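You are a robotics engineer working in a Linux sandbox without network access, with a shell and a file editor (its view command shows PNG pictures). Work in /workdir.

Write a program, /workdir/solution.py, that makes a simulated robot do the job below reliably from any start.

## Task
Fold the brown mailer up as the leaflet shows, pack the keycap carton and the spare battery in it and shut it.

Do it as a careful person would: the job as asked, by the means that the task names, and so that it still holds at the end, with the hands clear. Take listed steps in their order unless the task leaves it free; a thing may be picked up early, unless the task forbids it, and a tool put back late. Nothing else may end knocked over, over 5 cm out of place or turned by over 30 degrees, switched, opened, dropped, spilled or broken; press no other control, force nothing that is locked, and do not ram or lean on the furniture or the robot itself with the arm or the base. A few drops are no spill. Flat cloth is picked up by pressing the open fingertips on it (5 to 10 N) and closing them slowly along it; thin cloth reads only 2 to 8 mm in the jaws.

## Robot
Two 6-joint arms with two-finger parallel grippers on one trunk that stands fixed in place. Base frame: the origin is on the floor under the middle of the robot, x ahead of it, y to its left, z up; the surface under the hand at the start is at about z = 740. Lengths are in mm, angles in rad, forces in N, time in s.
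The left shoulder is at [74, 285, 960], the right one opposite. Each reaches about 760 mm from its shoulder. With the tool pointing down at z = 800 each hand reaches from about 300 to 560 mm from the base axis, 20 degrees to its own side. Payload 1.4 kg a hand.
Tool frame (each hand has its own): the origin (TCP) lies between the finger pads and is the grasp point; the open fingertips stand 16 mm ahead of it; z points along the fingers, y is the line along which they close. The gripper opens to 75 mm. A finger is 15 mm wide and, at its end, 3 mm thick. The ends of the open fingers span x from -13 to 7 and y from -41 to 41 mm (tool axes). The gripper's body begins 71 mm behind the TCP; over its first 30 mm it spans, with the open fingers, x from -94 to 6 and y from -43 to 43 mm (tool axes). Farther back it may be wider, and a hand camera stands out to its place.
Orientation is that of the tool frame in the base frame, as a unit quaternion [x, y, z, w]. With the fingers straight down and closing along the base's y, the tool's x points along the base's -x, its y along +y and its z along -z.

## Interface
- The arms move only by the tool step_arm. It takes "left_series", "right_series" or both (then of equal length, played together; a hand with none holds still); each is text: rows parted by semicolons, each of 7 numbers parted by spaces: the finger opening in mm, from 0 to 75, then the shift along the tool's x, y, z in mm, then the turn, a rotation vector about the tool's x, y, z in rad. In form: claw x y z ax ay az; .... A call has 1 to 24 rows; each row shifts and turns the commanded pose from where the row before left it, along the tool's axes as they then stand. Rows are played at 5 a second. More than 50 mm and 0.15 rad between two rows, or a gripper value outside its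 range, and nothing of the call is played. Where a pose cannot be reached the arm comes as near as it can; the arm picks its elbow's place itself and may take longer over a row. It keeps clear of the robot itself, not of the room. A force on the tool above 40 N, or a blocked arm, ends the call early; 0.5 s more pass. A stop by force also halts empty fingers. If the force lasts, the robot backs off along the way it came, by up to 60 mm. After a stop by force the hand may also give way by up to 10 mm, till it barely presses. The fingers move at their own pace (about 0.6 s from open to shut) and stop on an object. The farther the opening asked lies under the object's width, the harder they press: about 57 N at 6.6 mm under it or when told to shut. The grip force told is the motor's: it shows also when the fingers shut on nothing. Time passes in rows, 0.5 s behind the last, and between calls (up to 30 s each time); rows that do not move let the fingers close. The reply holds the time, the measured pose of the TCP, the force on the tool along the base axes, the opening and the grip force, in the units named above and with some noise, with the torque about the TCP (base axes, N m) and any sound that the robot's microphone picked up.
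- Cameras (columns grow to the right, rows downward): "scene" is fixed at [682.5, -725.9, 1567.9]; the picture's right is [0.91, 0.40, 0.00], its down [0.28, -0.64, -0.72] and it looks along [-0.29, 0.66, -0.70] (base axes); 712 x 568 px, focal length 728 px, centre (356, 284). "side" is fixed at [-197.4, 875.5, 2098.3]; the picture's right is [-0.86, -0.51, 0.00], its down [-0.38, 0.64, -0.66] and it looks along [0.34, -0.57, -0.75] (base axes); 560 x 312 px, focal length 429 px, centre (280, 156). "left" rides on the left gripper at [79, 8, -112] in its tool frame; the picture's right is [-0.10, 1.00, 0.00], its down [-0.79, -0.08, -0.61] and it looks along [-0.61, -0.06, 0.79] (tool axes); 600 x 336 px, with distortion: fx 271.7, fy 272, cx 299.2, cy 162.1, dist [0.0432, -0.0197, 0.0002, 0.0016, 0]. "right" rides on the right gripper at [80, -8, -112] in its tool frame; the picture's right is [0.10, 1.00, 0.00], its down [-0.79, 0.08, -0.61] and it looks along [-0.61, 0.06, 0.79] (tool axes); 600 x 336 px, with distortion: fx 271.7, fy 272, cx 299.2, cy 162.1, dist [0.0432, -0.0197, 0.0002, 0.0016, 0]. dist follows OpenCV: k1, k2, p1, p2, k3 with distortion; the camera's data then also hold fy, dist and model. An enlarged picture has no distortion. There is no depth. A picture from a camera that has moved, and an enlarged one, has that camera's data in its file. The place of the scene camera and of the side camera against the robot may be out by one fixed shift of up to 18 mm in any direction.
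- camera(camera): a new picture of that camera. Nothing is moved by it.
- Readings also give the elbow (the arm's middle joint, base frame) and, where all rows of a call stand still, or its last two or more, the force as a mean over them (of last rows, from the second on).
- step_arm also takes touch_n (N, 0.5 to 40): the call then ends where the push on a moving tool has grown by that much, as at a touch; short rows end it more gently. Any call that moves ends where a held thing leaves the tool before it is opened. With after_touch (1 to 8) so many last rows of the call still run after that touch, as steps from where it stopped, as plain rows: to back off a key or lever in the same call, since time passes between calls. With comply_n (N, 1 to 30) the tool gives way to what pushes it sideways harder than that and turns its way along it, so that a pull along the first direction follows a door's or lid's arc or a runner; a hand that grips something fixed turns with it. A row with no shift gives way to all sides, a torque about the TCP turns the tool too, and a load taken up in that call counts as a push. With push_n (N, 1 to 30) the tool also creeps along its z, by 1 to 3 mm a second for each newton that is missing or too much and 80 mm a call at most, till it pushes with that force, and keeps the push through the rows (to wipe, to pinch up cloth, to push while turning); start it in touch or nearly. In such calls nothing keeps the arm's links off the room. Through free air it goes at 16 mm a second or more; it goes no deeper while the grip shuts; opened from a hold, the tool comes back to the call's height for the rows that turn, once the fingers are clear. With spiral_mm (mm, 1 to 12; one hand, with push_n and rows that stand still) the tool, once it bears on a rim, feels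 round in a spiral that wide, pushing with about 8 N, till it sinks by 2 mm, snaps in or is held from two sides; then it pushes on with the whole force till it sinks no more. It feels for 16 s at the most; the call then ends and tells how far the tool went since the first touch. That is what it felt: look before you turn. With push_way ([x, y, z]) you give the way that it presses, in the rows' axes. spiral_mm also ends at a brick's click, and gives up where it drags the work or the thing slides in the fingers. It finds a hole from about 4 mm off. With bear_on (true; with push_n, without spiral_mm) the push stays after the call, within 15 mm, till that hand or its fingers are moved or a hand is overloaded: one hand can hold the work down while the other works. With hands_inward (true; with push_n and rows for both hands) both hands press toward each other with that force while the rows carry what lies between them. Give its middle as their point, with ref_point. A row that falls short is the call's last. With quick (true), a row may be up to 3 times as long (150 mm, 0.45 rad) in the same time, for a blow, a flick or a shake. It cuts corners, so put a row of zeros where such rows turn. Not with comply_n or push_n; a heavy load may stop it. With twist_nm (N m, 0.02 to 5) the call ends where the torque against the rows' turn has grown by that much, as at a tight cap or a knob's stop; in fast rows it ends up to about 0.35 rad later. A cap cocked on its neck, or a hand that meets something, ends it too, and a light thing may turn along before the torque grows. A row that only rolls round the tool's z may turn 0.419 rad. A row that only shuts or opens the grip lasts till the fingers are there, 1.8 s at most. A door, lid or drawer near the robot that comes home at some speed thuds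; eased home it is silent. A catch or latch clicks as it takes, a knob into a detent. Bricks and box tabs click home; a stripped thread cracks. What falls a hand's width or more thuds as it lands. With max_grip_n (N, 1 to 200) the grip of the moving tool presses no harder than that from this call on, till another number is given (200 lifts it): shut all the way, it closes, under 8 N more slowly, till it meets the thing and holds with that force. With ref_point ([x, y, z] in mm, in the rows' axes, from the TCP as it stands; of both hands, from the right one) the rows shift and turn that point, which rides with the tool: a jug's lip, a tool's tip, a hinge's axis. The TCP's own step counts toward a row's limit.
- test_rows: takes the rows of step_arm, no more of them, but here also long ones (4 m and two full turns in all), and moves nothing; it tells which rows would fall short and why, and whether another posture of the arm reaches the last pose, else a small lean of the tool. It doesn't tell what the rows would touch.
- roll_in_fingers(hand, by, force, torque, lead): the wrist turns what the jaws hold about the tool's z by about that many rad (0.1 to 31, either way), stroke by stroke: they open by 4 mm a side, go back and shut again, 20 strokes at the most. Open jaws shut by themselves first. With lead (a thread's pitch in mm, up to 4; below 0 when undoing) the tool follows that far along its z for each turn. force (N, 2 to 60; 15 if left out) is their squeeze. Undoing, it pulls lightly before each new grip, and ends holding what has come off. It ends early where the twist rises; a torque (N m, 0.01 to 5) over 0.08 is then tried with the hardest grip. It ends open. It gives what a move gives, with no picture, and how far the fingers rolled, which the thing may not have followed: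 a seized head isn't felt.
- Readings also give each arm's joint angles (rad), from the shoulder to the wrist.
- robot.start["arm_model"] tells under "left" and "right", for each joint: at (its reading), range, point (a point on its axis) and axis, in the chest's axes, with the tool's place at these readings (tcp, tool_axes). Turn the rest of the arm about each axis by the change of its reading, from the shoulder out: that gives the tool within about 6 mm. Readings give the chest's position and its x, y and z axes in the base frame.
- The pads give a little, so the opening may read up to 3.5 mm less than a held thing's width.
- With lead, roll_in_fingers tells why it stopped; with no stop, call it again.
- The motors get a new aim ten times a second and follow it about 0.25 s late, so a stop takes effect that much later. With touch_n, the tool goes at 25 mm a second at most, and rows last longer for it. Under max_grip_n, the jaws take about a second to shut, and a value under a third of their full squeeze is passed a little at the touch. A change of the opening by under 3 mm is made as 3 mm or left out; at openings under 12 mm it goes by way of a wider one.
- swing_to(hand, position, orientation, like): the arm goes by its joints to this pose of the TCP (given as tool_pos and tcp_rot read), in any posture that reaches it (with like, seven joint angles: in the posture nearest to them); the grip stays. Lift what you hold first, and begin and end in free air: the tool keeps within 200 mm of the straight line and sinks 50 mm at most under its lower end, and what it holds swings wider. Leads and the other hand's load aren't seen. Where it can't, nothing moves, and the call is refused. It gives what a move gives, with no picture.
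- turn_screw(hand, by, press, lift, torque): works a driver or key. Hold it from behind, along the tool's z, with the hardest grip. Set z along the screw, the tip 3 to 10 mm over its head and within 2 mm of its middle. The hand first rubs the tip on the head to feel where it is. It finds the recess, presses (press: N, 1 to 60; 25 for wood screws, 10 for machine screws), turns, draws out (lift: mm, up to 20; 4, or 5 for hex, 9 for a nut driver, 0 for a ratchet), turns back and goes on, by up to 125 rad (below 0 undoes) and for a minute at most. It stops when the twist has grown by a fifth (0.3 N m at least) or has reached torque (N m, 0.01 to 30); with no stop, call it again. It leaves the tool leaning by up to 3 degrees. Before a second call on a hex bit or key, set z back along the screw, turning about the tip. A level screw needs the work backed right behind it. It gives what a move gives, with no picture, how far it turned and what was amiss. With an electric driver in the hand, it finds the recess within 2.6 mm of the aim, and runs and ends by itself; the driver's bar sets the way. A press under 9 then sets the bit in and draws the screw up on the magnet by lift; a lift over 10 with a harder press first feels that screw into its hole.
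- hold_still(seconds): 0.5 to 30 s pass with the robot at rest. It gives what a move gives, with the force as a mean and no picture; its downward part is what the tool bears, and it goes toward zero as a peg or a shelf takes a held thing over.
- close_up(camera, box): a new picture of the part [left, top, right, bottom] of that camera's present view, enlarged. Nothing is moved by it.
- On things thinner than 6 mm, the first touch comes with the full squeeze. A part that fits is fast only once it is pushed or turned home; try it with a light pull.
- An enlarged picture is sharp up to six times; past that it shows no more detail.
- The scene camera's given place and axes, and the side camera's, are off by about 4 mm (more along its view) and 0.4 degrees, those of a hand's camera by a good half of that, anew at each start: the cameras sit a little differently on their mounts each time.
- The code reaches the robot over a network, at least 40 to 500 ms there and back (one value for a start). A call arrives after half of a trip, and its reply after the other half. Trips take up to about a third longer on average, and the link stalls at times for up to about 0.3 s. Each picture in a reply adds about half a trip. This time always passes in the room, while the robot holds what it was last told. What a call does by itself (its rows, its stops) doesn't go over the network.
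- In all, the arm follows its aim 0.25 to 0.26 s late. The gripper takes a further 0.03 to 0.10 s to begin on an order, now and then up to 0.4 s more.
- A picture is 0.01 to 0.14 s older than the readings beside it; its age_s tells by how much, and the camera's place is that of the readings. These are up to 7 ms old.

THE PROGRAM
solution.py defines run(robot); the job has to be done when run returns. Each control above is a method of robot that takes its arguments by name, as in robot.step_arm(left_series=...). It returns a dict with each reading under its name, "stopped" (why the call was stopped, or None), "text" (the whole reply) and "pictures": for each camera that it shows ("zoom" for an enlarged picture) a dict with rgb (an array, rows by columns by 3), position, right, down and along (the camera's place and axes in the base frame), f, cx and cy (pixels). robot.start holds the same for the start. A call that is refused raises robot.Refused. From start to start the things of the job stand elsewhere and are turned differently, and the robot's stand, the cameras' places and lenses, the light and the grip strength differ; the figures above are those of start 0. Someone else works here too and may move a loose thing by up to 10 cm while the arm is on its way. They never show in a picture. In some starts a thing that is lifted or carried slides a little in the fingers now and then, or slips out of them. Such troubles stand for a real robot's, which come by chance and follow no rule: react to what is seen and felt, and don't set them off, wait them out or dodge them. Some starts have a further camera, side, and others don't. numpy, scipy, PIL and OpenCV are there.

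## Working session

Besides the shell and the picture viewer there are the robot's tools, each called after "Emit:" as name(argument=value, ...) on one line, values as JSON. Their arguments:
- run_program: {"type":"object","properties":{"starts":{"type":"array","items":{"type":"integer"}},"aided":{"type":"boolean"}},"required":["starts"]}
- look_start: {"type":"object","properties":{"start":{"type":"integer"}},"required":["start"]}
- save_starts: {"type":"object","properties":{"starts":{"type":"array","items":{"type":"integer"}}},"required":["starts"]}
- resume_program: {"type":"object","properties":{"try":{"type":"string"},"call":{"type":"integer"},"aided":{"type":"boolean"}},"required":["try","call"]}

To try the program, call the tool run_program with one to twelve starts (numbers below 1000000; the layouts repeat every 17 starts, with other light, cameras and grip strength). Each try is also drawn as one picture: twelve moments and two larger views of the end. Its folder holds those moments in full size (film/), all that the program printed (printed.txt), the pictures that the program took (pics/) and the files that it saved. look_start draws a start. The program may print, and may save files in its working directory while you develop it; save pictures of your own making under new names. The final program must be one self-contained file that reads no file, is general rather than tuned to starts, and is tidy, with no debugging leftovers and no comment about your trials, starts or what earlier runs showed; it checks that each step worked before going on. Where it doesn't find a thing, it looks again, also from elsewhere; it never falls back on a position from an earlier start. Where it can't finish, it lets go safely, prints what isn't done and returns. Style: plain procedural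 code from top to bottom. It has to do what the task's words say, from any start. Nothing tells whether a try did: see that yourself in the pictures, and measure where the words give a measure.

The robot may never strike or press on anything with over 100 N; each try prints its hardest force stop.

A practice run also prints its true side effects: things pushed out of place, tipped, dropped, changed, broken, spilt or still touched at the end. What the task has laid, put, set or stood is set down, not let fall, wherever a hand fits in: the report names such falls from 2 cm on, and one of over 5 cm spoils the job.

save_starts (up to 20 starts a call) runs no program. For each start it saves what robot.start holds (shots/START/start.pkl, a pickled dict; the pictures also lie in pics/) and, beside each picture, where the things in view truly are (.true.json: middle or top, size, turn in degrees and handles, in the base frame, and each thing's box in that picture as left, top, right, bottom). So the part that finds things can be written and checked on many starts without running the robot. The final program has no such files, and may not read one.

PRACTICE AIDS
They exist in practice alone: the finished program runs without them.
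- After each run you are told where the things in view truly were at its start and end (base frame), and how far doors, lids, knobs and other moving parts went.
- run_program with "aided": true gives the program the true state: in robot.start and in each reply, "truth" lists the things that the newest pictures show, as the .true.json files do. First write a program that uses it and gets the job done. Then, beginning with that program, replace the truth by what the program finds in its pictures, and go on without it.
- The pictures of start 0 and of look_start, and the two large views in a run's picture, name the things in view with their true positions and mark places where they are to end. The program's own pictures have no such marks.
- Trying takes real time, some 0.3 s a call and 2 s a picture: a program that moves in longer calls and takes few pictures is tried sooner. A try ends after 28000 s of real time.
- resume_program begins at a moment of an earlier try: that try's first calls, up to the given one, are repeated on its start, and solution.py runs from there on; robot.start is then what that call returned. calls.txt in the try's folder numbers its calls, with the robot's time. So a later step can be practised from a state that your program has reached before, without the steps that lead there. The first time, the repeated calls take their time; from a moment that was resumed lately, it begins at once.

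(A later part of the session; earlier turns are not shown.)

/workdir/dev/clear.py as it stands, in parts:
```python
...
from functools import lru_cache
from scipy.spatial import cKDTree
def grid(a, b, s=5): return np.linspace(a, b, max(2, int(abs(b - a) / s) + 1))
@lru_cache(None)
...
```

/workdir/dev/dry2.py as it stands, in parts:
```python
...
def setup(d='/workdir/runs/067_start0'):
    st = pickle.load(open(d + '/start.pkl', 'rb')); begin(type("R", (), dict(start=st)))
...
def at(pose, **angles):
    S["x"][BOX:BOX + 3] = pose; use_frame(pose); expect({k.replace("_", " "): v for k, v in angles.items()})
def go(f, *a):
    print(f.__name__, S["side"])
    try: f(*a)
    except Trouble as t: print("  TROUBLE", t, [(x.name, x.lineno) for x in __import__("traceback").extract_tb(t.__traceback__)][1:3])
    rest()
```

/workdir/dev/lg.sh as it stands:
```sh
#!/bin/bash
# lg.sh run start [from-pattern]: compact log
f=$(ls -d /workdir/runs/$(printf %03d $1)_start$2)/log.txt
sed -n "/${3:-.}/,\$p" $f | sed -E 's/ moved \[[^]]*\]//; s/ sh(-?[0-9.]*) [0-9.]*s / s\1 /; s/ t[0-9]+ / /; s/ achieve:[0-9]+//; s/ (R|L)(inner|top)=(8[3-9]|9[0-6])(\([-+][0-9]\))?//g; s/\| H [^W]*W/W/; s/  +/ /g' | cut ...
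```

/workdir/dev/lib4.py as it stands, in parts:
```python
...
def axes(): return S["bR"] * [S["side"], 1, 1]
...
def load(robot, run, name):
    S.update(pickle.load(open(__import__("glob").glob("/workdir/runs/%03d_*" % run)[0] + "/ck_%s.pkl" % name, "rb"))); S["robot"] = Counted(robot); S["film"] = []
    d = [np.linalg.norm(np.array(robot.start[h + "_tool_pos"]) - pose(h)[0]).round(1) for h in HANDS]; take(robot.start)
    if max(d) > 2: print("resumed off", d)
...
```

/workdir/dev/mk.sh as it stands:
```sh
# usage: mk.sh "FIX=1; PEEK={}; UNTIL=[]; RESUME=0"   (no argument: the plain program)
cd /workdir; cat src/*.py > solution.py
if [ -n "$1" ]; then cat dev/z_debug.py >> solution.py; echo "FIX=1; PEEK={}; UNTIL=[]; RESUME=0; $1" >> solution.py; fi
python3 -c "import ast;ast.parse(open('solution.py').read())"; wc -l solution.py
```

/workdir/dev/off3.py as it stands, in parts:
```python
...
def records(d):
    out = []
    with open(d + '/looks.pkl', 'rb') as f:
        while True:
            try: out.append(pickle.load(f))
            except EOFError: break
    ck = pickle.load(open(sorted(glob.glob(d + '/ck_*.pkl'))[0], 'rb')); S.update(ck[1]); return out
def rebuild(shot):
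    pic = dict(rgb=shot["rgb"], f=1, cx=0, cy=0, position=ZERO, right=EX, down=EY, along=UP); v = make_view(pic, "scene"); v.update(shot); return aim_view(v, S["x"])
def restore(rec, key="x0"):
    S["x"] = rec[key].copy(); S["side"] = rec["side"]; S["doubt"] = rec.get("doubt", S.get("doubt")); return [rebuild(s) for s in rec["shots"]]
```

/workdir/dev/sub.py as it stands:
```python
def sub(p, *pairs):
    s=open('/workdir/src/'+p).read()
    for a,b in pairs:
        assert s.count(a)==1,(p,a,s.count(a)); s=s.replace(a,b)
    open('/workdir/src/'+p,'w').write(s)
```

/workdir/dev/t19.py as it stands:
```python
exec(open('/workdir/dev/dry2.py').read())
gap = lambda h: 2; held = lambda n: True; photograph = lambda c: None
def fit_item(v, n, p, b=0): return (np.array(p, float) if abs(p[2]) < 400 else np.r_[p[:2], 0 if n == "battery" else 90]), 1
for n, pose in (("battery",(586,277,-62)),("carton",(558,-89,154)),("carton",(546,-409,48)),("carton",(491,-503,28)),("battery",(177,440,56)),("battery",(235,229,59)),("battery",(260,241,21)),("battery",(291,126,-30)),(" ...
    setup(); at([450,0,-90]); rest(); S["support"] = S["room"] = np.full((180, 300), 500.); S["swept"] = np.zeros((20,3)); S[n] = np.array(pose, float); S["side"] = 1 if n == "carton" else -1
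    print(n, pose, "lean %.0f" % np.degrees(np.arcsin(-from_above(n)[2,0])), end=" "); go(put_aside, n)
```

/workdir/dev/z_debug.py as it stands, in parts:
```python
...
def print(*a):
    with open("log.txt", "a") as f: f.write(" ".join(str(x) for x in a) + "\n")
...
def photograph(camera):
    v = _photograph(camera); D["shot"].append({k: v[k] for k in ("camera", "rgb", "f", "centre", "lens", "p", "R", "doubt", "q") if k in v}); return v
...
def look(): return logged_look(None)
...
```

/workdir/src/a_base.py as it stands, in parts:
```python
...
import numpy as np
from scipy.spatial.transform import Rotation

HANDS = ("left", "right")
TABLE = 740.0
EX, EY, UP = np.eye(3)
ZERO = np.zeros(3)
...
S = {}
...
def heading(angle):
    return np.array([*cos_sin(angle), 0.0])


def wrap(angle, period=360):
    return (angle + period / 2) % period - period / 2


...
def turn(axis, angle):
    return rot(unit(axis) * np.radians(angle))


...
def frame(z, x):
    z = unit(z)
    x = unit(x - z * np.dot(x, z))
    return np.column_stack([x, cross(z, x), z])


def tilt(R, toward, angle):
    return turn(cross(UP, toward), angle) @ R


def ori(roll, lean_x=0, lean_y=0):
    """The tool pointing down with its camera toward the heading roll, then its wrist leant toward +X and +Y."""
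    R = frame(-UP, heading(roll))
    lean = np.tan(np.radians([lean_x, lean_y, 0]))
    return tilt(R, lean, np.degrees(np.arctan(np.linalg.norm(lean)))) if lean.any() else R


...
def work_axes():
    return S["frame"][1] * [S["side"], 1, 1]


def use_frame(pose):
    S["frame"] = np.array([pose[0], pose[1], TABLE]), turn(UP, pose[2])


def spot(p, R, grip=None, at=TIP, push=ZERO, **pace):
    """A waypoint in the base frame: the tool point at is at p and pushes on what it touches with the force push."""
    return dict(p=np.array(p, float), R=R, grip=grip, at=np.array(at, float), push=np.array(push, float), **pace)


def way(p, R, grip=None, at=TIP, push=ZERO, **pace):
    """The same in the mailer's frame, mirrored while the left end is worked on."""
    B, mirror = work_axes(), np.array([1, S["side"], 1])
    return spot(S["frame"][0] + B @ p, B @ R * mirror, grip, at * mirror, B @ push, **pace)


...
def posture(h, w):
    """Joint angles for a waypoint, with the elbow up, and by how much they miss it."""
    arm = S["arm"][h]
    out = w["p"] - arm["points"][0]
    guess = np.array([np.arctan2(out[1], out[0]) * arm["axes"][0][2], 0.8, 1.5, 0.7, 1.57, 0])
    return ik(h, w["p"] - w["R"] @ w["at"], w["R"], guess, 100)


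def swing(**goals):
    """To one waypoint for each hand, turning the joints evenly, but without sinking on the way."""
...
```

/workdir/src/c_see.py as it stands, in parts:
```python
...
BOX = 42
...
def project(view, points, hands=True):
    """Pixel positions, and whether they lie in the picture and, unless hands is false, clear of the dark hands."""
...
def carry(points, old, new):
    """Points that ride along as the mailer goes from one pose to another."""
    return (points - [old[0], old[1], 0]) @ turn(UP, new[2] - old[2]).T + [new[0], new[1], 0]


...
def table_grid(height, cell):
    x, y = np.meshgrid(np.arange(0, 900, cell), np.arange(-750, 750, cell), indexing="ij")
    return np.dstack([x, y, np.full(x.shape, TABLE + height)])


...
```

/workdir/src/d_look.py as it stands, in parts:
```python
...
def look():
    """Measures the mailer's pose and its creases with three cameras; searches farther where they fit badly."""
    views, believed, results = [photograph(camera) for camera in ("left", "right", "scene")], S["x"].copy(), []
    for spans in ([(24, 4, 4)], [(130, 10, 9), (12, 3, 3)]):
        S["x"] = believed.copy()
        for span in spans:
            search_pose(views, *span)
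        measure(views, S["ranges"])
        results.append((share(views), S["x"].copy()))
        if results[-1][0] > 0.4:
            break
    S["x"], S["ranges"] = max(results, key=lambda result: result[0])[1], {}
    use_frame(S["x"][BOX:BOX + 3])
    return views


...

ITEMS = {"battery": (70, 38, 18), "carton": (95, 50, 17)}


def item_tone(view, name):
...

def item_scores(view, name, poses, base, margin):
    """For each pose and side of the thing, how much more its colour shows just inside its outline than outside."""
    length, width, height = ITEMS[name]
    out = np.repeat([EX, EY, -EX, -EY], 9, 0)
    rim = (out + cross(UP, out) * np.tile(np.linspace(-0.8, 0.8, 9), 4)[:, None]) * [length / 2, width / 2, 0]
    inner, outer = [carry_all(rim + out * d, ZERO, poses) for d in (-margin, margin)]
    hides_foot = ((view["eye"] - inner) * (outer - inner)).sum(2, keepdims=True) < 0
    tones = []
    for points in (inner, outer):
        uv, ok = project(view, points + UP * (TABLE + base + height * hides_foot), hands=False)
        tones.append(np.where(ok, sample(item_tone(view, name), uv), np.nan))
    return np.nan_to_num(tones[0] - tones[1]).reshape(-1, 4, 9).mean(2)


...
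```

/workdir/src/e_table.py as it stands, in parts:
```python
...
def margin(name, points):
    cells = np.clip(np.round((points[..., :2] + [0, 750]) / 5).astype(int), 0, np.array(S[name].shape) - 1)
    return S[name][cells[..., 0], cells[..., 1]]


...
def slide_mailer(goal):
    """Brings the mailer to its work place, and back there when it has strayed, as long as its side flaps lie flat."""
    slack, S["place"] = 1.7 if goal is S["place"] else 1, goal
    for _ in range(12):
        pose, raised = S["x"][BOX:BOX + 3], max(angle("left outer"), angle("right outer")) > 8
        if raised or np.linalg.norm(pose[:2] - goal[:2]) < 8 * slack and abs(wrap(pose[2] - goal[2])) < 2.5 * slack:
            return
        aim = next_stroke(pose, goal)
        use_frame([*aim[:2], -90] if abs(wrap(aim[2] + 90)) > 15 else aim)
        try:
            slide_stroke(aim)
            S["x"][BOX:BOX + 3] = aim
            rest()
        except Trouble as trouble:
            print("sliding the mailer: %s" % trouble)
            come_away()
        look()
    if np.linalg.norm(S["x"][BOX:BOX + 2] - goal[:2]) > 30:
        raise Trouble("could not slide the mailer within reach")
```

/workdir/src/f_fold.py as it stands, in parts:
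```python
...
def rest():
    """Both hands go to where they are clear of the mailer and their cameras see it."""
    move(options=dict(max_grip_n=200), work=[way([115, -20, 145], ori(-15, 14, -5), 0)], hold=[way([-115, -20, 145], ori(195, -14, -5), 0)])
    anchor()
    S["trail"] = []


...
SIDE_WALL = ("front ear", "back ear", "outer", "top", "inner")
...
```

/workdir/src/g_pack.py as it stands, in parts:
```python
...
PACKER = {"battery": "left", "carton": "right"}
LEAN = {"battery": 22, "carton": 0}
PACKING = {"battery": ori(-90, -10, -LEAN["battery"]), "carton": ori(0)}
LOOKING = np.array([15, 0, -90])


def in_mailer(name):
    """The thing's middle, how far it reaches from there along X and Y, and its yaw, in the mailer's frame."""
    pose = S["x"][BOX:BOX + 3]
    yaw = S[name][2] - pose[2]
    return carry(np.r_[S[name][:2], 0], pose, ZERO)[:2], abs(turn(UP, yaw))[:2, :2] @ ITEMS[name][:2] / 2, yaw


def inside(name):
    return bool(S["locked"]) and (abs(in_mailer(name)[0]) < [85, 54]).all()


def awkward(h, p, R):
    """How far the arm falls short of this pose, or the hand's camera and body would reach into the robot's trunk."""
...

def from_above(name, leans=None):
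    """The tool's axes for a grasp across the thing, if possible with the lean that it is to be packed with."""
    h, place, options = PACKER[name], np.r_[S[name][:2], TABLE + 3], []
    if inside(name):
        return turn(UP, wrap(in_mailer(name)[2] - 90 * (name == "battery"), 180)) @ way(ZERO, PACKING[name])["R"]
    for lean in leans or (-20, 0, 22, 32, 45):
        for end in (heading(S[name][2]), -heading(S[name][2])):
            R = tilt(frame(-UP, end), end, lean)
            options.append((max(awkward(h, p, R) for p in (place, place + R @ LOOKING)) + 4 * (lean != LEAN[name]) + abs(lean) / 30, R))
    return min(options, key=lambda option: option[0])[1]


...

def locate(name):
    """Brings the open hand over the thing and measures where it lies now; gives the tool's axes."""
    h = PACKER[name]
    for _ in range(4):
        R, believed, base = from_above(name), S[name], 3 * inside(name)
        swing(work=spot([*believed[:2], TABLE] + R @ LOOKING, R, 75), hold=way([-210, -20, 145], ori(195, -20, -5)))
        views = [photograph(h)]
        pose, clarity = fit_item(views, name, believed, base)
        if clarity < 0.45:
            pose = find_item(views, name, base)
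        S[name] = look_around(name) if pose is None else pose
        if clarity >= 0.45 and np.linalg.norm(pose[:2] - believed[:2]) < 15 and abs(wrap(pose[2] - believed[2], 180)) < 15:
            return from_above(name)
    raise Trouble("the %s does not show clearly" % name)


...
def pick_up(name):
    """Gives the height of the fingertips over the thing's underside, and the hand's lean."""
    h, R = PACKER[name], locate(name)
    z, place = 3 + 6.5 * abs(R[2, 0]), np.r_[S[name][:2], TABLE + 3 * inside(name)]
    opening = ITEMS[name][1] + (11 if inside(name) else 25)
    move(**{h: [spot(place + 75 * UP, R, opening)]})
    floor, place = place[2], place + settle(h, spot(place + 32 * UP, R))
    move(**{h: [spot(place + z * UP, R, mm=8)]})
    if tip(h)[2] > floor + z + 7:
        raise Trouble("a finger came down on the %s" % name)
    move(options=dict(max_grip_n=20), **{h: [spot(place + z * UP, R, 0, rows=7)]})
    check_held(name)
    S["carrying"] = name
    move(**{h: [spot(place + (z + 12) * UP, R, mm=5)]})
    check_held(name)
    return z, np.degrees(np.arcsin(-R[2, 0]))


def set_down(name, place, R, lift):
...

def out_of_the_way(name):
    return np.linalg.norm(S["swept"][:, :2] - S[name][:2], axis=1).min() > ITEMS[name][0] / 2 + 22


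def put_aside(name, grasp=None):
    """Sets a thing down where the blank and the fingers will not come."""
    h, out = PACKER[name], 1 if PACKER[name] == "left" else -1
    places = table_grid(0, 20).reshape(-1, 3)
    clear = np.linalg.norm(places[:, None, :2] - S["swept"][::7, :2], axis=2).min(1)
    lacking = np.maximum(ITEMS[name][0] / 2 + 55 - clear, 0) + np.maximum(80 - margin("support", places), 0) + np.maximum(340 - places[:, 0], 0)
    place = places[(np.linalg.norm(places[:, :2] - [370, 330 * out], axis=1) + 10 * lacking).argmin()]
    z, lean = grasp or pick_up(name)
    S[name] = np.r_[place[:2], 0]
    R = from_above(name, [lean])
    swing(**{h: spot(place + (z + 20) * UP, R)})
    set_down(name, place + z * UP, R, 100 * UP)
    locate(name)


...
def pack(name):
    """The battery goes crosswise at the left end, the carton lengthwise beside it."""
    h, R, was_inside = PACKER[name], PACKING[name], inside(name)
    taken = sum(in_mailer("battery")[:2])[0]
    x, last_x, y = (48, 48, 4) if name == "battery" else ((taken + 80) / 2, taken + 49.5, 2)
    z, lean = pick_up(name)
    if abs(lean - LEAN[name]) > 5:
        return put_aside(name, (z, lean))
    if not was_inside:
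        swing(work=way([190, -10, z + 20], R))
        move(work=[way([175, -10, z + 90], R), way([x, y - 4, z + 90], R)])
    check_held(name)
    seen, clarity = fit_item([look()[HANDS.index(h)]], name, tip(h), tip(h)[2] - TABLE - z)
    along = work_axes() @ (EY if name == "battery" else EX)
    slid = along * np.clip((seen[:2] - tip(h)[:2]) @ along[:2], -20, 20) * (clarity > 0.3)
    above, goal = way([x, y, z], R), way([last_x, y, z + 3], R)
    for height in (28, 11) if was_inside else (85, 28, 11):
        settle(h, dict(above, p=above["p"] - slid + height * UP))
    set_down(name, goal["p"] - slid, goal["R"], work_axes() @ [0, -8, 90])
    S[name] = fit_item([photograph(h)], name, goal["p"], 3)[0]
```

```bash
cd /workdir; cat src/h_shut.py; W=250 dev/lg.sh 85 11 'shut the lid' | head -60
```

```text
# ---------------------------------------------------------------- shutting

WING_FOLDED = 87


def fold_wing(attempt):
    """One finger of the open hand folds the wing far over, while the other one backs the lid."""
    (Q, t), (c, s), peak = panel("lid"), cos_sin(68), 160 + 4 * attempt

    def on_lid(x, z, grip, push=ZERO, up=44, yaw=15, back=0, **pace):
        R = Q @ turn(-EY, yaw) @ turn(-EX, back) @ frame([-s, -c, 0], np.array([c, -s, 0]))
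        return way(Q @ [x, 115 + up, 1.5 + z] + t, R, grip, fingertip(R, Q[:, 2], grip / 2), Q @ push, on_pad=True, **pace)

    def behind(angle, grip, push, off, skew=0, r=40, **more):
        radial, across = swung(EX, angle)
        point = 76.7 * EX + r * radial - off * across
        return on_lid(point[0], point[2], grip, push * swung(EX, angle + skew)[1], **more)

    def braced(*ways):
        ways = [dict(w, rows=w.get("rows", 4)) for w in ways]
        move(work=ways, hold=[brace(-(work_axes().T @ w["push"]) * [0.8, 0.8, 0] - UP, w["rows"]) for w in ways])

    suspect({"lid": LID_BACK, "wing": (0, 120)})
    move(hold=hold_down(np.array([-6, -8, 19]), ori(180, -30, -16), 75), work=[way([200, 0, 130], ori(0, 35, -5), 50)])
    move(work=[on_lid(175, 10, 50, up=90, yaw=30), on_lid(160, -15, 50, up=65, yaw=30, back=12), on_lid(122, -22, 50, yaw=30, back=12, mm=15)])
    braced(behind(0, 50, 1, 11, 45, 43, yaw=30, back=12, rows=2), behind(18, 50, 4, 4, 40, yaw=30, back=12),
           behind(35, 50, 4.2, 3, 30, yaw=30, back=12), behind(55, 50, 4, 3, 20, yaw=25, back=8))
    grip, end = 52 * cos_sin(peak - 15)[1] + 3, 52 * swung(EX, peak)[0]
    braced(behind(90, 54, 3.8, 1.5), behind(120, 50, 4, 1.5, -20, up=48), on_lid(43, 33, grip + 4, [-3.5, 0, -1], 52),
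           on_lid(69.7 + end[0], end[2] - 0.5, grip, [-1.5, 0, 0], 55, rows=3))
    wait(3)
    braced(on_lid(42, 48, 60, up=55), on_lid(62, 63, 72, up=55, rows=3))
    move(work=[on_lid(110, 68, 72, up=58), on_lid(165, 56, 66, up=85)])
    move(hold=let_go(75), work=[way([200, 0, 130], ori(0, 35, -5), 0)])
    expect({"wing": 90, "lid": angle("lid") - 1})


WIDE, TUCKED = 130, 116
# As the lid comes down: how far it stands open, how far from their creases the fingers touch the tuck and the lid,
# how far the fingertip stands off the lid, the hand's lean, and its push toward the back.
CLOSING = np.array([(23, 27, 65, 0, 45, 1.3), (31, 30, 65, 0, 45, 1.3), (45, 35, 65, 0, 50, 0.6), (60, 39, 65, 0, 55, 0),
                    (85, 40, 76, 0, 55, 0), (100, 41, 84, 0, 55, -0.2), (WIDE, 42, 88, 9, 55, -0.8)])


def astride(opening, down=3, up=0, off=0, tuck=TUCKED, **pace):
    """One fingertip of the right hand on the tuck and the other one on the lid, which stands open by opening."""
    on_tuck, on_lid, clear, lean, push = [np.interp(opening, CLOSING[:, 0], column) for column in CLOSING.T[1:]]
    (along_lid, across_lid), (along_tuck, across_tuck) = swung(-EY, opening), swung(-EY, opening - tuck)
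    front = 105 * along_lid + on_tuck * along_tuck + 1.5 * across_tuck
    span = on_lid * along_lid + (clear + off) * across_lid - front
    z = ori(0, lean, min(-3, -np.degrees(np.arctan2(span[2], span[1]))))[:, 2]
    span[0] = -(span @ z) / z[0]
    R, grip = frame(z, cross(-span, z)), min(75, np.linalg.norm(span))
    return way(front + [24, 53, 62.5 + up], R, grip, fingertip(R, -EY, grip / 2) + 6.5 * EX, down * np.array([0, push / 3, -1]), on_pad=True, **pace)


def fold_tuck():
    """The left hand pinches the tuck and bends it forward, leaning the lid back; the right hand takes it over."""
    (c, s), now = cos_sin(46), 90 - angle("lid")
    square, first = frame([-s, -c, 0], np.array([c, -s, 0])), np.clip(angle("tuck"), now - 98, now - 14)

    def pinch(opening, tuck, grip, down=0, back=0, out=0, r=38, **pace):
        poses = folded(dict(back=90, lid=90 - opening, tuck=tuck))
        Q, t = poses["tuck"]
        at = TIP + square.T @ (out * square[:, 2] - r * EY)
        return way(Q @ [14, 220, 1.5] + t, Q @ square, grip, at, poses["lid"][0] @ [0, -down, -back], **pace)

    S["side"], steadied = -1, first < 35
    parked, leant = way([-170, 20, 150], ori(180, -40, -10), 50), ori(180, -28, -12)
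    move(hold=hold_down(np.array([-32, -8, 19]), leant, 75) if steadied else [parked], work=[way([150, -10, 170], ori(0, 40, -10), 50)])
    move(work=[pinch(now, first + 9 * steadied, 50, out=80), pinch(now, first, 50, mm=15)])
    move(work=[pinch(now, first, 0, rows=5), pinch(now, first, 0, rows=3)])
    if not 1 < gap("work") < 4:
        raise Trouble("the tuck is not between the fingers")
    move(work=[pinch(now + 4, first + 12 * steadied, 0, 3, 1, rows=3), pinch(WIDE, max(first, 54), 0, 4, 2, rows=6)])
    if steadied:
        move(hold=let_go(25) + [way([-72, -14, 95], leant), parked])
    move(work=[pinch(WIDE, TUCKED, 0, 4, 1.8, rows=10)])
    expect({"lid": 90 - WIDE, "tuck": TUCKED})
    ease = [pinch(WIDE, TUCKED, 0, 1, 1.2, rows=5)]
    leave = [pinch(WIDE, TUCKED, 16, rows=4), pinch(WIDE, TUCKED - 2, 16, r=70, out=15, mm=12), pinch(WIDE, 100, 16, r=77, out=50)]
    S["side"] = 1
    move(work=[way([130, 50, 190], ori(0, 50, -5)), astride(WIDE, 0, 35, 14), astride(WIDE, 0, 10, 10, mm=15)])
    move(work=[astride(WIDE, 2.3, off=2, rows=5)], hold=ease)
    move(work=[astride(WIDE, 2.7, off=2, rows=4)], hold=leave[:1])
    trim("right")
    move(work=[astride(WIDE, rows=2)], hold=leave[1:])
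    move(hold=[way([-150, -20, 150], ori(195, -24, -5), 75)])


def lower_lid():
    """The right hand brings the lid down, keeping the tuck bent, while the left hand's camera watches."""
    for opening in (121, 110, 100, 90, 80, 71, 63, 56, 49, 42, 36, 30, 24):
        trim("right")
        move(8, work=[astride(opening)])
        expect({"lid": 88 - opening})
        suspect({"lid": (-42, max(95 - opening, 20))})
        if opening > 33:
            glance({"lid": (64 - opening, 99 - opening), "tuck": (72, 141)}, "left")
            use_frame(S["x"][BOX:BOX + 3])
            if angle("tuck") < 103 or angle("lid") < 72 - opening:
                raise Trouble("the lid or its tuck does not follow the fingers")


def shut_lid(attempt):
    S["side"] = 1
    R = work_axes().T @ astride(24)["R"]

    def on_lid(opening, push=0, up=0, **pace):
        along, across = swung(-EY, opening)
        return way([24, 53, 62.5 + up] + 65 * along + 1.5 * across, R, 75, fingertip(R, EY, 37.5) + 6.5 * EX, -push * across, on_pad=True, **pace)

    suspect({"lid": (-42, 45), "tuck": (0, 111)})
    opening = 90 - angle("lid")
    if opening > 30:
        fold_tuck()
    try:
        if opening > 30:
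            lower_lid()
        else:
            move(work=[on_lid(opening, up=50), on_lid(opening, up=5, mm=12)])
        suspect({"lid": (-42, 93)})
        for opening in np.linspace(min(opening, 22), 0, 4):
            trim("right")
            move(6, work=[on_lid(opening, 3)])
        move(work=[on_lid(0, 10)])
        wait(10 + 5 * attempt)
        expect({"lid": 90, "tuck": 90, "left wing": 90, "right wing": 90})
    finally:
        S["trim"]["right"] = np.zeros(6)
        p, R = tip("right"), fk("right", S["q"]["right"])[1]
        move(10, work=[spot(p, R, 75, rows=4), spot(p + 30 * UP, R), spot(p + 50 * UP - 70 * R[:, 2], R, mm=30)])
        S["trail"] = []


== achieve shut the lid L #322 t608
 look33 #335 lower_lid:1536 s0.76 box [376 -6 -90] err [ 2. -1.5 -1.1] lid=-27 tuck=122 W 26 65 155 (-1.7 0.7 -3.0) g47 lag 2 -0 -3
 look34 #337 lower_lid:1536 s0.79 box [375 -6 -90] err [ 1.4 -2.3 -0.7] lid=-18(-2) tuck=116 W 23 50 159 (-1.1 0.6 -2.8) g44 lag -1 2 0
 look35 #339 lower_lid:1536 s0.78 box [375 -6 -90] err [ 1.1 -2.3 -0.7] Rwing=90(+3) back=90 lid=-9 tuck=117 W 24 35 158 (-1.4 0.5 -2.9) g38 lag -0 4 1
 look36 #341 lower_lid:1536 s0.78 box [375 -6 -90] err [ 1.1 -2.3 -0.7] Rwing=90(+4) lid=-2 tuck=115 W 23 20 154 (-1.0 0.0 -2.8) g39 lag -1 4 3
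 look37 #343 lower_lid:1536 s0.80 box [375 -6 -90] err [ 0.9 -2.2 -0.8] Rwing=90(+4) lid=8 tuck=116 W 24 4 147 (-1.8 0.3 -3.8) g39 lag -0 2 3
 look38 #345 lower_lid:1536 s0.77 box [375 -5 -90] err [ 0.5 -2.1 -0.9] Rwing=90(+4) lid=17 tuck=116(+2) W 23 -9 137 (-1.9 0.3 -3.9) g41 lag -1 1 2
 look39 #347 lower_lid:1536 s0.73 box [374 -5 -90] err [ 0.4 -2. -0.8] Rwing=90(+4) lid=24 tuck=118 W 24 -17 129 (-2.5 0.2 -4.8) g41 lag -0 3 3
 look40 #349 lower_lid:1536 s0.72 box [375 -5 -90] err [ 0.6 -1.9 -0.5] Rwing=90(+4) lid=30 tuck=119 W 23 -23 121 (-2.5 0.1 -5.2) g41 lag -1 3 3
 look41 #351 lower_lid:1536 s0.63 box [374 -5 -90] err [ 0.4 -1.9 -0.7] Rwing=90(+4) lid=36 tuck=121 W 23 -28 112 (-2.7 0.4 -6.1) g41 lag -1 3 2
 #352 stopped in row 2 (right hand): the held thing left the tool; the commanded pose is now the measured one
 look42 #354 lower_lid:1536 s0.76 box [374 -5 -90] err [ 0.3 -2.2 -1. ] Rwing=90(+4) lid=47 tuck=119 W 22 -37 100 (0.5 -0.5 -2.3) g41 lag -2 -1 -1
 #355 stopped in row 1 (right hand): the held thing left the tool; the commanded pose is now the measured one
 look43 #357 lower_lid:1536 s0.77 box [375 -4 -90] err [ 0.6 -1.8 0.2] Rwing=90(+4) lid=51 tuck=120 W 24 -37 95 (0.4 1.0 -2.9) g40 lag -0 2 2
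 anchored [-0. -0. -1.] [-0. -2. -1.] -> [-0. -0. -1.] [ 0. -2. -1.]
 look44 #372 s0.72 box [361 -4 -94] err [ 0. -0.5 -0.6] lid=51 tuck=73(+2) 
shut the lid: the left arm cannot reach
 look45 #378 s0.72 box [ 367 4 -100] err [-0.1 -1. 0.1] lid=53 tuck=58(+2) 
shut the lid: the left arm cannot reach
 look46 #384 s0.72 box [ 377 12 -105] err [-0.2 -1.6 -0.5] lid=53 tuck=58 
shut the lid: the left arm cannot reach
 look47 #390 s0.74 box [ 390 25 -108] err [ 0.4 -1.9 -0.6] lid=54 tuck=58(+2) 
Stopped: could not shut the lid. Not done: shutting the lid.
 peek48 #395 end box [ 2 -1] +1 W 98 -37 143 (-0.1 0.0 0.4) g8 lag 0 -0 -1
done calls 395 real 832
```

```bash
cd /workdir; cat > /tmp/e.py <<'E'
exec(open('dev/sub.py').read())
sub('d_look.py',
('''    S["x"], S["ranges"] = max(results, key=lambda result: result[0])[1], {}
    use_frame(S["x"][BOX:BOX + 3])
''','''    S["x"], S["ranges"] = max(results, key=lambda result: result[0])[1], {}
'''),
('''def item_scores(view''','''def behind_wall(eye, points):
    """Whether the line of sight to these points inside the mailer misses its opening."""
    crossing = points + (eye - points) * (TABLE + 63 - points[..., 2:]) / (eye - points)[..., 2:]
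    return (abs(carry(crossing, S["x"][BOX:BOX + 3], ZERO)[..., :2]) > [77, 50]).any(-1)


def item_scores(view'''),
('''        uv, ok = project(view, points + UP * (TABLE + base + height * hides_foot), hands=False)
''','''        points = points + UP * (TABLE + base + height * hides_foot)
        uv, ok = project(view, points, hands=False)
        if base == FLOOR:
            ok &= ~behind_wall(view["eye"], points)
'''),
('''ITEMS = {"battery": (70, 38, 18), "carton": (95, 50, 17)}
''','''ITEMS = {"battery": (70, 38, 18), "carton": (95, 50, 17)}
FLOOR = 3
'''))
sub('a_base.py', ('''def use_frame(pose):
''','''def use_frame(pose=None):
    """Waypoints are given from now on in this frame; without one, in the mailer's as it was last seen."""
    pose = S["x"][BOX:BOX + 3] if pose is None else pose
'''))
sub('e_table.py', ('''        if raised or np.linalg.norm(pose[:2] - goal[:2]) < 8 * slack and abs(wrap(pose[2] - goal[2])) < 2.5 * slack:
            return
''','''        if raised or np.linalg.norm(pose[:2] - goal[:2]) < 8 * slack and abs(wrap(pose[2] - goal[2])) < 2.5 * slack:
            break
'''),
('''        look()
    if np.linalg.norm(S["x"][BOX:BOX + 2] - goal[:2]) > 30:
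''','''        look()
    use_frame()
    if not raised and np.linalg.norm(S["x"][BOX:BOX + 2] - goal[:2]) > 30:
'''))
sub('h_shut.py', ('use_frame(S["x"][BOX:BOX + 3])', 'use_frame()'))
sub('g_pack.py',
('''LEAN = {"battery": 22, "carton": 0}
PACKING = {"battery": ori(-90, -10, -LEAN["battery"]), "carton": ori(0)}
LOOKING = np.array([15, 0, -90])
''','''LEANS = {"battery": (22, 32), "carton": (0, 22, 32)}
LOOKING = np.array([15, 0, -90])


def packing(name, lean):
    """The tool's axes in the mailer's frame for setting the thing down in it."""
    return ori(-90, -10, -lean) if name == "battery" else ori(0, lean)
'''),
('''def from_above(name, leans=None):
    """The tool's axes for a grasp across the thing, if possible with the lean that it is to be packed with."""
    h, place, options = PACKER[name], np.r_[S[name][:2], TABLE + 3], []
    if inside(name):
        return turn(UP, wrap(in_mailer(name)[2] - 90 * (name == "battery"), 180)) @ way(ZERO, PACKING[name])["R"]
    for lean in leans or (-20, 0, 22, 32, 45):
        for end in (heading(S[name][2]), -heading(S[name][2])):
            R = tilt(frame(-UP, end), end, lean)
            options.append((max(awkward(h, p, R) for p in (place, place + R @ LOOKING)) + 4 * (lean != LEAN[name]) + abs(lean) / 30, R))
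    return min(options, key=lambda option: option[0])[1]
''','''def from_above(name, pose, leans=(-20, 0, 22, 32, 45)):
    """The tool's axes and lean for a grasp across the thing, if possible with a lean that it can be packed with."""
    h, place, options = PACKER[name], np.r_[pose[:2], TABLE + 3], []
    for lean in leans:
        for end in (heading(pose[2]), -heading(pose[2])):
            R = tilt(frame(-UP, end), end, lean)
            trouble = max(awkward(h, p, R) for p in (place, place + R @ LOOKING))
            options.append((trouble + 4 * (lean not in LEANS[name]) + abs(lean) / 10, R, lean))
    return min(options, key=lambda option: option[0])[1:]


def grasp(name):
    if not inside(name):
        return from_above(name, S[name])
    lean = LEANS[name][0]
    return turn(UP, wrap(in_mailer(name)[2] - 90 * (name == "battery"), 180)) @ way(ZERO, packing(name, lean))["R"], lean
'''),
('''    """Brings the open hand over the thing and measures where it lies now; gives the tool's axes."""
''','''    """Brings the open hand over the thing and measures where it lies now."""
'''),
('''        R, believed, base = from_above(name), S[name], 3 * inside(name)
''','''        R, believed, base = grasp(name)[0], S[name], FLOOR * inside(name)
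'''),
('''        views = [photograph(h)]
        pose, clarity''','''        views = look() if base else [photograph(h)]
        pose, clarity'''),
('''            return from_above(name)
''','''            return
'''),
('''    h, R = PACKER[name], locate(name)
    z, place = 3 + 6.5 * abs(R[2, 0]), np.r_[S[name][:2], TABLE + 3 * inside(name)]
''','''    locate(name)
    h, (R, lean) = PACKER[name], grasp(name)
    z, place = 3 + 6.5 * abs(R[2, 0]), np.r_[S[name][:2], TABLE + FLOOR * inside(name)]
'''),
('''    return z, np.degrees(np.arcsin(-R[2, 0]))
''','''    return z, lean
'''),
('''def out_of_the_way(name):
    return np.linalg.norm(S["swept"][:, :2] - S[name][:2], axis=1).min() > ITEMS[name][0] / 2 + 22


def put_aside(name, grasp=None):
    """Sets a thing down where the blank and the fingers will not come."""
    h, out = PACKER[name], 1 if PACKER[name] == "left" else -1
    places = table_grid(0, 20).reshape(-1, 3)
    clear = np.linalg.norm(places[:, None, :2] - S["swept"][::7, :2], axis=2).min(1)
    lacking = np.maximum(ITEMS[name][0] / 2 + 55 - clear, 0) + np.maximum(80 - margin("support", places), 0) + np.maximum(340 - places[:, 0], 0)
    place = places[(np.linalg.norm(places[:, :2] - [370, 330 * out], axis=1) + 10 * lacking).argmin()]
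    z, lean = grasp or pick_up(name)
    S[name] = np.r_[place[:2], 0]
    R = from_above(name, [lean])
    swing(**{h: spot(place + (z + 20) * UP, R)})
''','''def clearance(name, places):
    return cKDTree(S["swept"][:, :2]).query(places[..., :2])[0] - ITEMS[name][0] / 2


def spare_place(name):
    """A place well on the table and within the hand's reach, where the blank and the fingers will not come."""
    places, base = table_grid(0, 10).reshape(-1, 3), S["arm"][PACKER[name]]["points"][0, :2]
    lacking = [55 - clearance(name, places), 1.5 * (80 - margin("support", places)), 340 - places[:, 0],
               0.7 * (np.linalg.norm(places[:, :2] - base, axis=1) - 470)]
    return places[(np.linalg.norm(places[:, :2] - [370, 1.1 * base[1]], axis=1) + (np.maximum(lacking, 0) ** 2).sum(0)).argmin()]


def out_of_the_way(name):
    return clearance(name, S[name]) > 22 or np.linalg.norm(S[name][:2] - spare_place(name)[:2]) < 20


def put_aside(name, taken=None):
    h, place, (z, lean) = PACKER[name], spare_place(name), taken or pick_up(name)
    R = from_above(name, np.r_[place[:2], 0], [lean])[0]
    swing(**{h: spot(place + (z + 20) * UP, R)})
'''),
('''    h, R, was_inside = PACKER[name], PACKING[name], inside(name)
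''','''    use_frame()
    h, was_inside = PACKER[name], inside(name)
'''),
('''    if abs(lean - LEAN[name]) > 5:
        return put_aside(name, (z, lean))
''','''    if lean not in LEANS[name]:
        return put_aside(name, (z, lean))
    R = packing(name, lean)
'''),
('''    along = work_axes()''','''    use_frame()
    along = work_axes()'''),
('''way([last_x, y, z + 3], R)''','''way([last_x, y, z + FLOOR], R)'''),
('''    S[name] = fit_item([photograph(h)], name, goal["p"], 3)[0]
''','''    S[name] = fit_item(look(), name, goal["p"], FLOOR)[0]
'''))
sub('a_base.py', ('from scipy.spatial.transform import Rotation', 'from scipy.spatial import cKDTree\nfrom scipy.spatial.transform import Rotation'))
E
python3 /tmp/e.py; grep -n "PACKING\|LEAN\b\|use_frame" src/*.py dev/z_debug.py dev/t19.py dev/t4.py dev/t1[0-9].py | cut -c1-150; cat dev/off3.py | head -30
```

```text
src/a_base.py:189:def use_frame(pose=None):
src/e_table.py:97:        use_frame([*aim[:2], -90] if abs(wrap(aim[2] + 90)) > 15 else aim)
src/e_table.py:106:    use_frame()
src/g_pack.py:178:    use_frame()
src/g_pack.py:191:    use_frame()
src/h_shut.py:100:            use_frame()
src/i_run.py:19:        use_frame([370, 0, -90])
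dev/z_debug.py:47:            if len(views) > 1: use_frame(x[BOX:BOX + 3])
"""offline: the sources with the looks recorded in a run"""
exec(open('/workdir/dev/off2.py').read())
def run_dir(run, start): return glob.glob('/workdir/runs/%03d_start%d' % (run, start))[0]
def records(d):
    out = []
    with open(d + '/looks.pkl', 'rb') as f:
        while True:
            try: out.append(pickle.load(f))
            except EOFError: break
    ck = pickle.load(open(sorted(glob.glob(d + '/ck_*.pkl'))[0], 'rb')); S.update(ck[1]); return out
def rebuild(shot):
    pic = dict(rgb=shot["rgb"], f=1, cx=0, cy=0, position=ZERO, right=EX, down=EY, along=UP); v = make_view(pic, "scene"); v.update(shot); return aim_view(v, S["x"])
def restore(rec, key="x0"):
    S["x"] = rec[key].copy(); S["side"] = rec["side"]; S["doubt"] = rec.get("doubt", S.get("doubt")); return [rebuild(s) for s in rec["shots"]]
```

```bash
cd /workdir; cat > dev/t21.py <<'E'
exec(open('/workdir/dev/off3.py').read())
TN = {"battery": "spare battery", "carton": "keycap carton"}
for run in (82, 85):
  for d in sorted(glob.glob('/workdir/runs/%03d_start*' % run)):
    R = records(d)
    for i, rec in enumerate(R):
        if rec["kind"] == "item" and rec["base"] == 3 and i < 30:
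            n = rec["tag"]; t = rec["truth"][TN[n]]; true = np.r_[np.array(t["centre"][:2]) + rec["off"][:2], t["yaw"] + rec["off"][2]]
            V = restore(rec, "x"); out = []
            nxt = next((r for r in R[i:] if r["kind"] == "look"), None); W = [rebuild(s) for s in nxt["shots"]]
            for views in (V, V + [W[0] if n == "carton" else W[1], W[2]]):
                p, c = fit_item(views, n, true + [8, -7, 0], 3); e = p - true; e[2] = wrap(e[2], 180); out.append("%s c%.2f" % (e, c))
            print(d[-10:], i, n, *out)
E
python3 dev/t21.py
cat > dev/t19.py <<'E'
exec(open('/workdir/dev/dry2.py').read())
gap = lambda h: 2; held = lambda n: True; photograph = lambda c: None
def fit_item(v, n, p, b=0): return (np.array(p, float) if abs(p[2]) < 400 else np.r_[p[:2], 0 if n == "battery" else 90]), 1
for n, pose in (("battery",(586,277,-62)),("carton",(558,-89,154)),("carton",(546,-409,48)),("carton",(491,-503,28)),("battery",(177,440,56)),("battery",(235,229,59)),("battery",(260,241,21)),("battery",(291,126,-30)),("battery",(287,200,63)),("battery",(322,237,-27)),("carton",(299,-404,76)),("battery",(529,231,74)),("carton",(600,-300,70))):
    setup(); at([378,0,-90], front=90, back=90, lid=-20, **{s + k: 90 for s in ("left ", "right ") for k in SIDE_WALL}); rest(); S["locked"] = {1}; S["support"] = S["room"] = np.full((180, 300), 500.); S["swept"] = np.zeros((20,3)); b = carry(np.array([-48, 4, 0.]), ZERO, S["x"][BOX:BOX+3]); S["battery"] = np.r_[b[:2], 0]; S[n] = np.array(pose, float); S["side"] = 1 if n == "carton" else -1
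    print(n, pose, "lean %.0f" % grasp(n)[1], end=" "); go(pack, n)
setup(); at([378,0,-90]); rest()
for h in HANDS:
    out = 1 if h == "left" else -1
    for x, y, roll in ((330, 260, 90), (330, 380, 90), (300, 300, 180), (420, 260, 0), (330, 200, -60)):
        print(h, x, y, roll, "%.1f" % posture(h, spot([x, y * out, TABLE + 200], ori(roll * out), 0))[1])
key, st, d = pickle.load(open('/workdir/runs/085_start10/ck_27.pkl', 'rb')); setup(); S.update(st); S["side"] = 1
print(spare_place("carton"), margin("support", spare_place("carton")), clearance("carton", spare_place("carton")), out_of_the_way("carton")); go(put_aside, "carton"); print(grasp("carton")[1], out_of_the_way("carton"))
E
python3 dev/t19.py
```

```text
082_start0 26 battery [ 0.  -1.7  0.6] c0.44 [ 0.  -0.3 -0.4] c0.75
82_start12 24 battery [-4.7 -1.7 -1.2] c0.43 [-4.7 -1.7 -0.2] c0.43
82_start15 23 battery [ 0.  -3.   0.6] c0.42 [ 0.  -2.3 -0.4] c0.76
82_start15 27 carton [-0.7  0.4  0.6] c0.50 [ 0.  -1.  -0.4] c0.69
082_start7 27 battery [ 0.  -1.7  1.2] c0.40 [ 0.7 -0.3 -1.8] c0.75
085_start0 22 battery [ 0.7 -1.  -0.4] c0.45 [ 0.7 -0.3 -0.4] c0.76
085_start0 27 carton [-0.7  3.7  0.6] c0.50 [-0.7  1.   0.6] c0.65
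85_start11 24 battery [ 0.7 -3.7 -0.7] c0.42 [ 1.3 -1.7 -1.7] c0.63
85_start11 29 carton [0.  1.  0.3] c0.50 [ 0.  -1.  -0.7] c0.59
85_start12 23 battery [ 1.3 -2.3 -0.3] c0.37 [ 1.3 -1.7 -0.3] c0.70
85_start12 25 battery [ 2.7 -3.7  2.7] c0.31 [ 1.3 -1.  -2.3] c0.58
85_start12 27 battery [ 2.  -3.   1.7] c0.33 [ 2.  -1.  -2.3] c0.58
85_start12 29 battery [ 2.7 -3.   1.7] c0.33 [ 1.3 -2.4  1.7] c0.56
085_start2 23 battery [-1.3 -2.3 -0.6] c0.44 [-1.3 -1.  -0.6] c0.76
085_start2 28 carton [-2.   2.3  0.4] c0.50 [-0.7  0.3  0.4] c0.68
085_start9 22 battery [-2.7 -1.6 -0.8] c0.40 [-0.6 -1.  -0.8] c0.61
085_start9 27 carton [-1.3  1.   1.2] c0.83 [-0.7  0.4  0.2] c0.75
battery (586, 277, -62) lean 22 pack -1
  pack:1456 rows 10 l:leftwing 4@6
  set_down:1385 rows 10 l:lefttop 3@4 l:leftinner 3@4
carton (558, -89, 154) lean 22 pack 1
  locate:1338 rows 15 r:rightwing -1@14 r:tuck -1@10 r:lid -0@10
  pick_up:1364 rows 2 r:tuck -0@0
  settle:321 rows 5 r:lid -1@4 r:tuck -0@0
  pick_up:1366 rows 4 r:lid -1@0 r:tuck 0@2
  pick_up:1369 rows 7 r:lid -0@0 r:tuck 3@0
  pick_up:1372 rows 3 r:lid -1@0 r:tuck -0@2
  pack:1456 rows 17 r:rightwing -0@10 r:lid 0@0 r:tuck 0@0
  set_down:1385 rows 10 r:lid 4@4
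carton (546, -409, 48) lean 22 pack 1
  set_down:1385 rows 10 r:lid 4@4
carton (491, -503, 28) lean 0 pack 1
  pack:1456 rows 10 r:rightwing 1@8
  set_down:1380 rows 3 r:tuck 6@2
  set_down:1385 rows 10 r:tuck 6@0 r:lid 6@4
battery (177, 440, 56) lean 0 pack -1
  locate:1338 rows 19 x114
  pick_up:1364 rows 1 x127
  settle:321 rows 5 x100
  pick_up:1366 rows 4 x100
  pick_up:1369 rows 7 x100
  pick_up:1372 rows 3 x100
  put_aside:1434 rows 8 x116
  locate:1338 rows 4 x171
battery (235, 229, 59) lean 0 pack -1
  locate:1338 rows 19 x171
  settle:321 rows 5 x162
  pick_up:1366 rows 4 x162
  pick_up:1369 rows 7 x162
  pick_up:1372 rows 3 x162
  put_aside:1434 rows 9 x169
  locate:1338 rows 4 x171
battery (260, 241, 21) lean 0 pack -1
  settle:321 rows 5 x153
  pick_up:1366 rows 4 x153
  pick_up:1369 rows 7 x153
  pick_up:1372 rows 3 x153
  locate:1338 rows 4 x171
battery (291, 126, -30) lean 0 pack -1
  pick_up:1366 rows 4 l:front 0@3
  pick_up:1369 rows 7 l:front -1@0 l:leftfrontear -1@6 l:leftinner -1@6 l:leftouter -1@4 l:lefttop 0@2
  pick_up:1372 rows 3 l:leftfrontear -1@0 l:leftouter -1@0 l:leftinner 0@0 l:lefttop 1@2 l:front 5@0
  locate:1338 rows 4 x171
battery (287, 200, 63) lean 22 pack -1
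  locate:1338 rows 21 x174
  set_down:1385 rows 10 l:lefttop 3@4 l:leftinner 3@4
battery (322, 237, -27) lean 22 pack -1
  locate:1338 rows 7 x142
  pick_up:1364 rows 2 x163
  set_down:1385 rows 10 l:lefttop 3@4 l:leftinner 3@4
carton (299, -404, 76) lean 0 pack 1
  set_down:1380 rows 3 r:tuck 6@2
  set_down:1385 rows 10 r:tuck 6@0 r:lid 6@4
battery (529, 231, 74) lean 22 pack -1
  locate:1338 rows 22 l:leftwing -1@14 l:tuck 0@10 l:lid 2@20
  pick_up:1364 rows 2 l:tuck -0@0 l:lid 4@0 l:leftwing 4@0
  settle:321 rows 5 l:leftwing 5@2
  pack:1456 rows 11 l:leftwing 0@0
  set_down:1385 rows 10 l:lefttop 3@4 l:leftinner 3@4
carton (600, -300, 70) lean 32 pack 1
  set_down:1385 rows 10 r:lid 2@4 r:back 3@4
left 330 260 90 0.0
left 330 380 90 0.0
left 300 300 180 0.0
left 420 260 0 187.8
left 330 200 -60 55.7
right 330 260 90 0.0
right 330 380 90 0.0
right 300 300 180 0.0
right 420 260 0 187.9
right 330 200 -60 55.6
[ 630. -210.  740.] 62.999992 18.897745702487768 False
put_aside 1
  TROUBLE the right arm cannot reach [('put_aside', 1435), ('set_down', 1385)]
32 True
```

```bash
cd /workdir; cat > /tmp/e.py <<'E'
exec(open('dev/sub.py').read())
sub('g_pack.py',
('((330, 260, 90), (330, 380, 90), (300, 300, 180), (420, 260, 0), (330, 200, -60))', '((330, 380, 90), (300, 300, 180), (400, 300, 180), (300, 280, -90), (330, 260, 90))'),
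('''    set_down(name, place + z * UP, R, 100 * UP)''', '''    set_down(name, place + z * UP, R, R @ LOOKING)'''),
('''        if clarity < 0.45:
            pose = find_item''', '''        clear = clarity > (0.3 if base else 0.45)
        if not clear:
            pose = find_item'''),
('''        if clarity >= 0.45 and np''', '''        if clear and np'''))
E
python3 /tmp/e.py; sed -i 's/((330, 260, 90), (330, 380, 90), (300, 300, 180), (420, 260, 0), (330, 200, -60))/((330, 380, 90), (300, 300, 180), (400, 300, 180), (300, 280, -90), (330, 260, 90))/' dev/t19.py; python3 dev/t19.py | tail -14;  W=250 dev/lg.sh 85 11 'shut the lid' | head -1; bash dev/mk.sh 'FIX=0; PEEK=dict(lower_lid=("left",), shut_lid=("left","scene")); RESUME=85'
```

```text
  set_down:1386 rows 10 r:lid 2@4 r:back 3@4
left 330 380 90 0.0
left 300 300 180 0.0
left 400 300 180 0.0
left 300 280 -90 0.0
left 330 260 90 0.0
right 330 380 90 0.0
right 300 300 180 0.0
right 400 300 180 0.0
right 300 280 -90 0.0
right 330 260 90 0.0
[ 630. -210.  740.] 62.999992 18.897745702487768 False
put_aside 1
32 True
== achieve shut the lid L #322 t608
1841 solution.py
```

Emit:
resume_program(try="085_start11", call=322, aided=true)

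```text
start 11: the program ran to its end; ended at 691 s after 79 calls; force stops 0; side effects: none; picture: runs/086_start11/film.png
truly, at the start (base frame, mm): brown mailer middle [321.0, -63.0, 741.0], turned -106.0 degrees; keycap carton middle [354.0, -374.0, 748.0], turned 54.0 degrees; brown mailer inside top [325.0, -64.0, 743.0], turned -106.0 degrees; spare battery middle [235.0, 229.0, 749.0], turned -121.0 degrees; brown mailer left front ear middle [270.0, 64.0, 741.0], turned to -0.0 degrees (shut 90.0, open 0.0); brown mailer front wall middle [240.0, -40.0, 741.0], turned to 0.0 degrees (shut 90.0, open 0.0); brown mailer left outer wall middle [353.0, 52.0, 741.0], turned to -0.0 degrees (shut 90.0, open 0.0); brown mailer left wall top middle [362.0, 84.0, 741.0], turned to 0.0 degrees (shut 90.0, open 0.0); brown mailer right wall top middle [280.0, -210.0, 741.0], turned to 0.0 degrees (shut 90.0, open 0.0); brown mailer right inner wall middle [271.0, -242.0, 741.0], turned to 0.0 degrees (shut 90.0, open 0.0); brown mailer right outer wall middle [289.0, -177.0, 741.0], turned to -0.0 degrees (shut 90.0, open 0.0); brown mailer right back ear middle [372.0, -190.0, 741.0], turned to 0.0 degrees (shut 90.0, open 0.0); brown mailer left inner wall middle [371.0, 117.0, 741.0], turned to 0.0 degrees (shut 90.0, open 0.0); brown mailer left back ear middle [431.0, 20.0, 741.0], turned to 0.0 degrees (shut 90.0, open 0.0); brown mailer right lid wing middle [456.0, -204.0, 741.0], turned to 0.0 degrees (shut 90.0, open 0.0); brown mailer back wall middle [403.0, -86.0, 741.0], turned to -0.0 degrees (shut 90.0, open 0.0)
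truly, at the end (base frame, mm): brown mailer middle [359.0, 5.0, 741.0], turned -94.0 degrees; keycap carton middle [363.0, -22.0, 751.0], turned 85.0 degrees; brown mailer inside top [363.0, 4.0, 743.0], turned -94.0 degrees; brown mailer left wall top middle [366.0, 90.0, 803.0], turned to 87.5 degrees (shut 90.0, open 0.0); brown mailer right wall top middle [353.0, -80.0, 803.0], turned to 85.7 degrees (shut 90.0, open 0.0); brown mailer left lid wing middle [366.0, 81.0, 778.0], turned to 90.3 degrees (shut 90.0, open 0.0); brown mailer right lid wing middle [355.0, -72.0, 778.0], turned to 89.6 degrees (shut 90.0, open 0.0); brown mailer right outer wall middle [353.0, -84.0, 772.0], turned to 89.6 degrees (shut 90.0, open 0.0); brown mailer left outer wall middle [366.0, 93.0, 772.0], turned to 89.6 degrees (shut 90.0, open 0.0); brown mailer left inner wall middle [365.0, 86.0, 773.0], turned to 91.8 degrees (shut 90.0, open 0.0); brown mailer right inner wall middle [354.0, -77.0, 773.0], turned to 93.6 degrees (shut 90.0, open 0.0); brown mailer left front ear middle [335.0, 92.0, 771.0], turned to 89.5 degrees (shut 90.0, open 0.0); brown mailer right front ear middle [323.0, -78.0, 771.0], turned to 89.5 degrees (shut 90.0, open 0.0); brown mailer right back ear middle [383.0, -82.0, 770.0], turned to 89.5 degrees (shut 90.0, open 0.0); brown mailer left back ear middle [395.0, 87.0, 770.0], turned to 89.5 degrees (shut 90.0, open 0.0); brown mailer lid middle [360.0, 5.0, 800.0], turned to 91.3 degrees (shut 90.0, open 0.0)
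truly, parts that move: brown mailer left front ear turns from 90 (shut) to 0 (open) degrees: -0 at the start, -26.8 to 165.8 on the way, 89.5 at the end; brown mailer front wall turns from 90 (shut) to 0 (open) degrees: 0 at the start, 0 to 146.1 on the way, 89.2 at the end; brown mailer left outer wall turns from 90 (shut) to 0 (open) degrees: -0 at the start, -0 to 90.4 on the way, 89.6 at the end; brown mailer left wall top turns from 90 (shut) to 0 (open) degrees: 0 at the start, -0.2 to 99 on the way, 87.5 at the end; brown mailer right wall top turns from 90 (shut) to 0 (open) degrees: 0 at the start, -0.2 to 96 on the way, 85.7 at the end; brown mailer right inner wall turns from 90 (shut) to 0 (open) degrees: 0 at the start, 0 to 111.8 on the way, 93.6 at the end; brown mailer right outer wall turns from 90 (shut) to 0 (open) degrees: -0 at the start, -0.1 to 90.5 on the way, 89.6 at the end; brown mailer right back ear turns from 90 (shut) to 0 (open) degrees: 0 at the start, -27 to 161.1 on the way, 89.5 at the end
```

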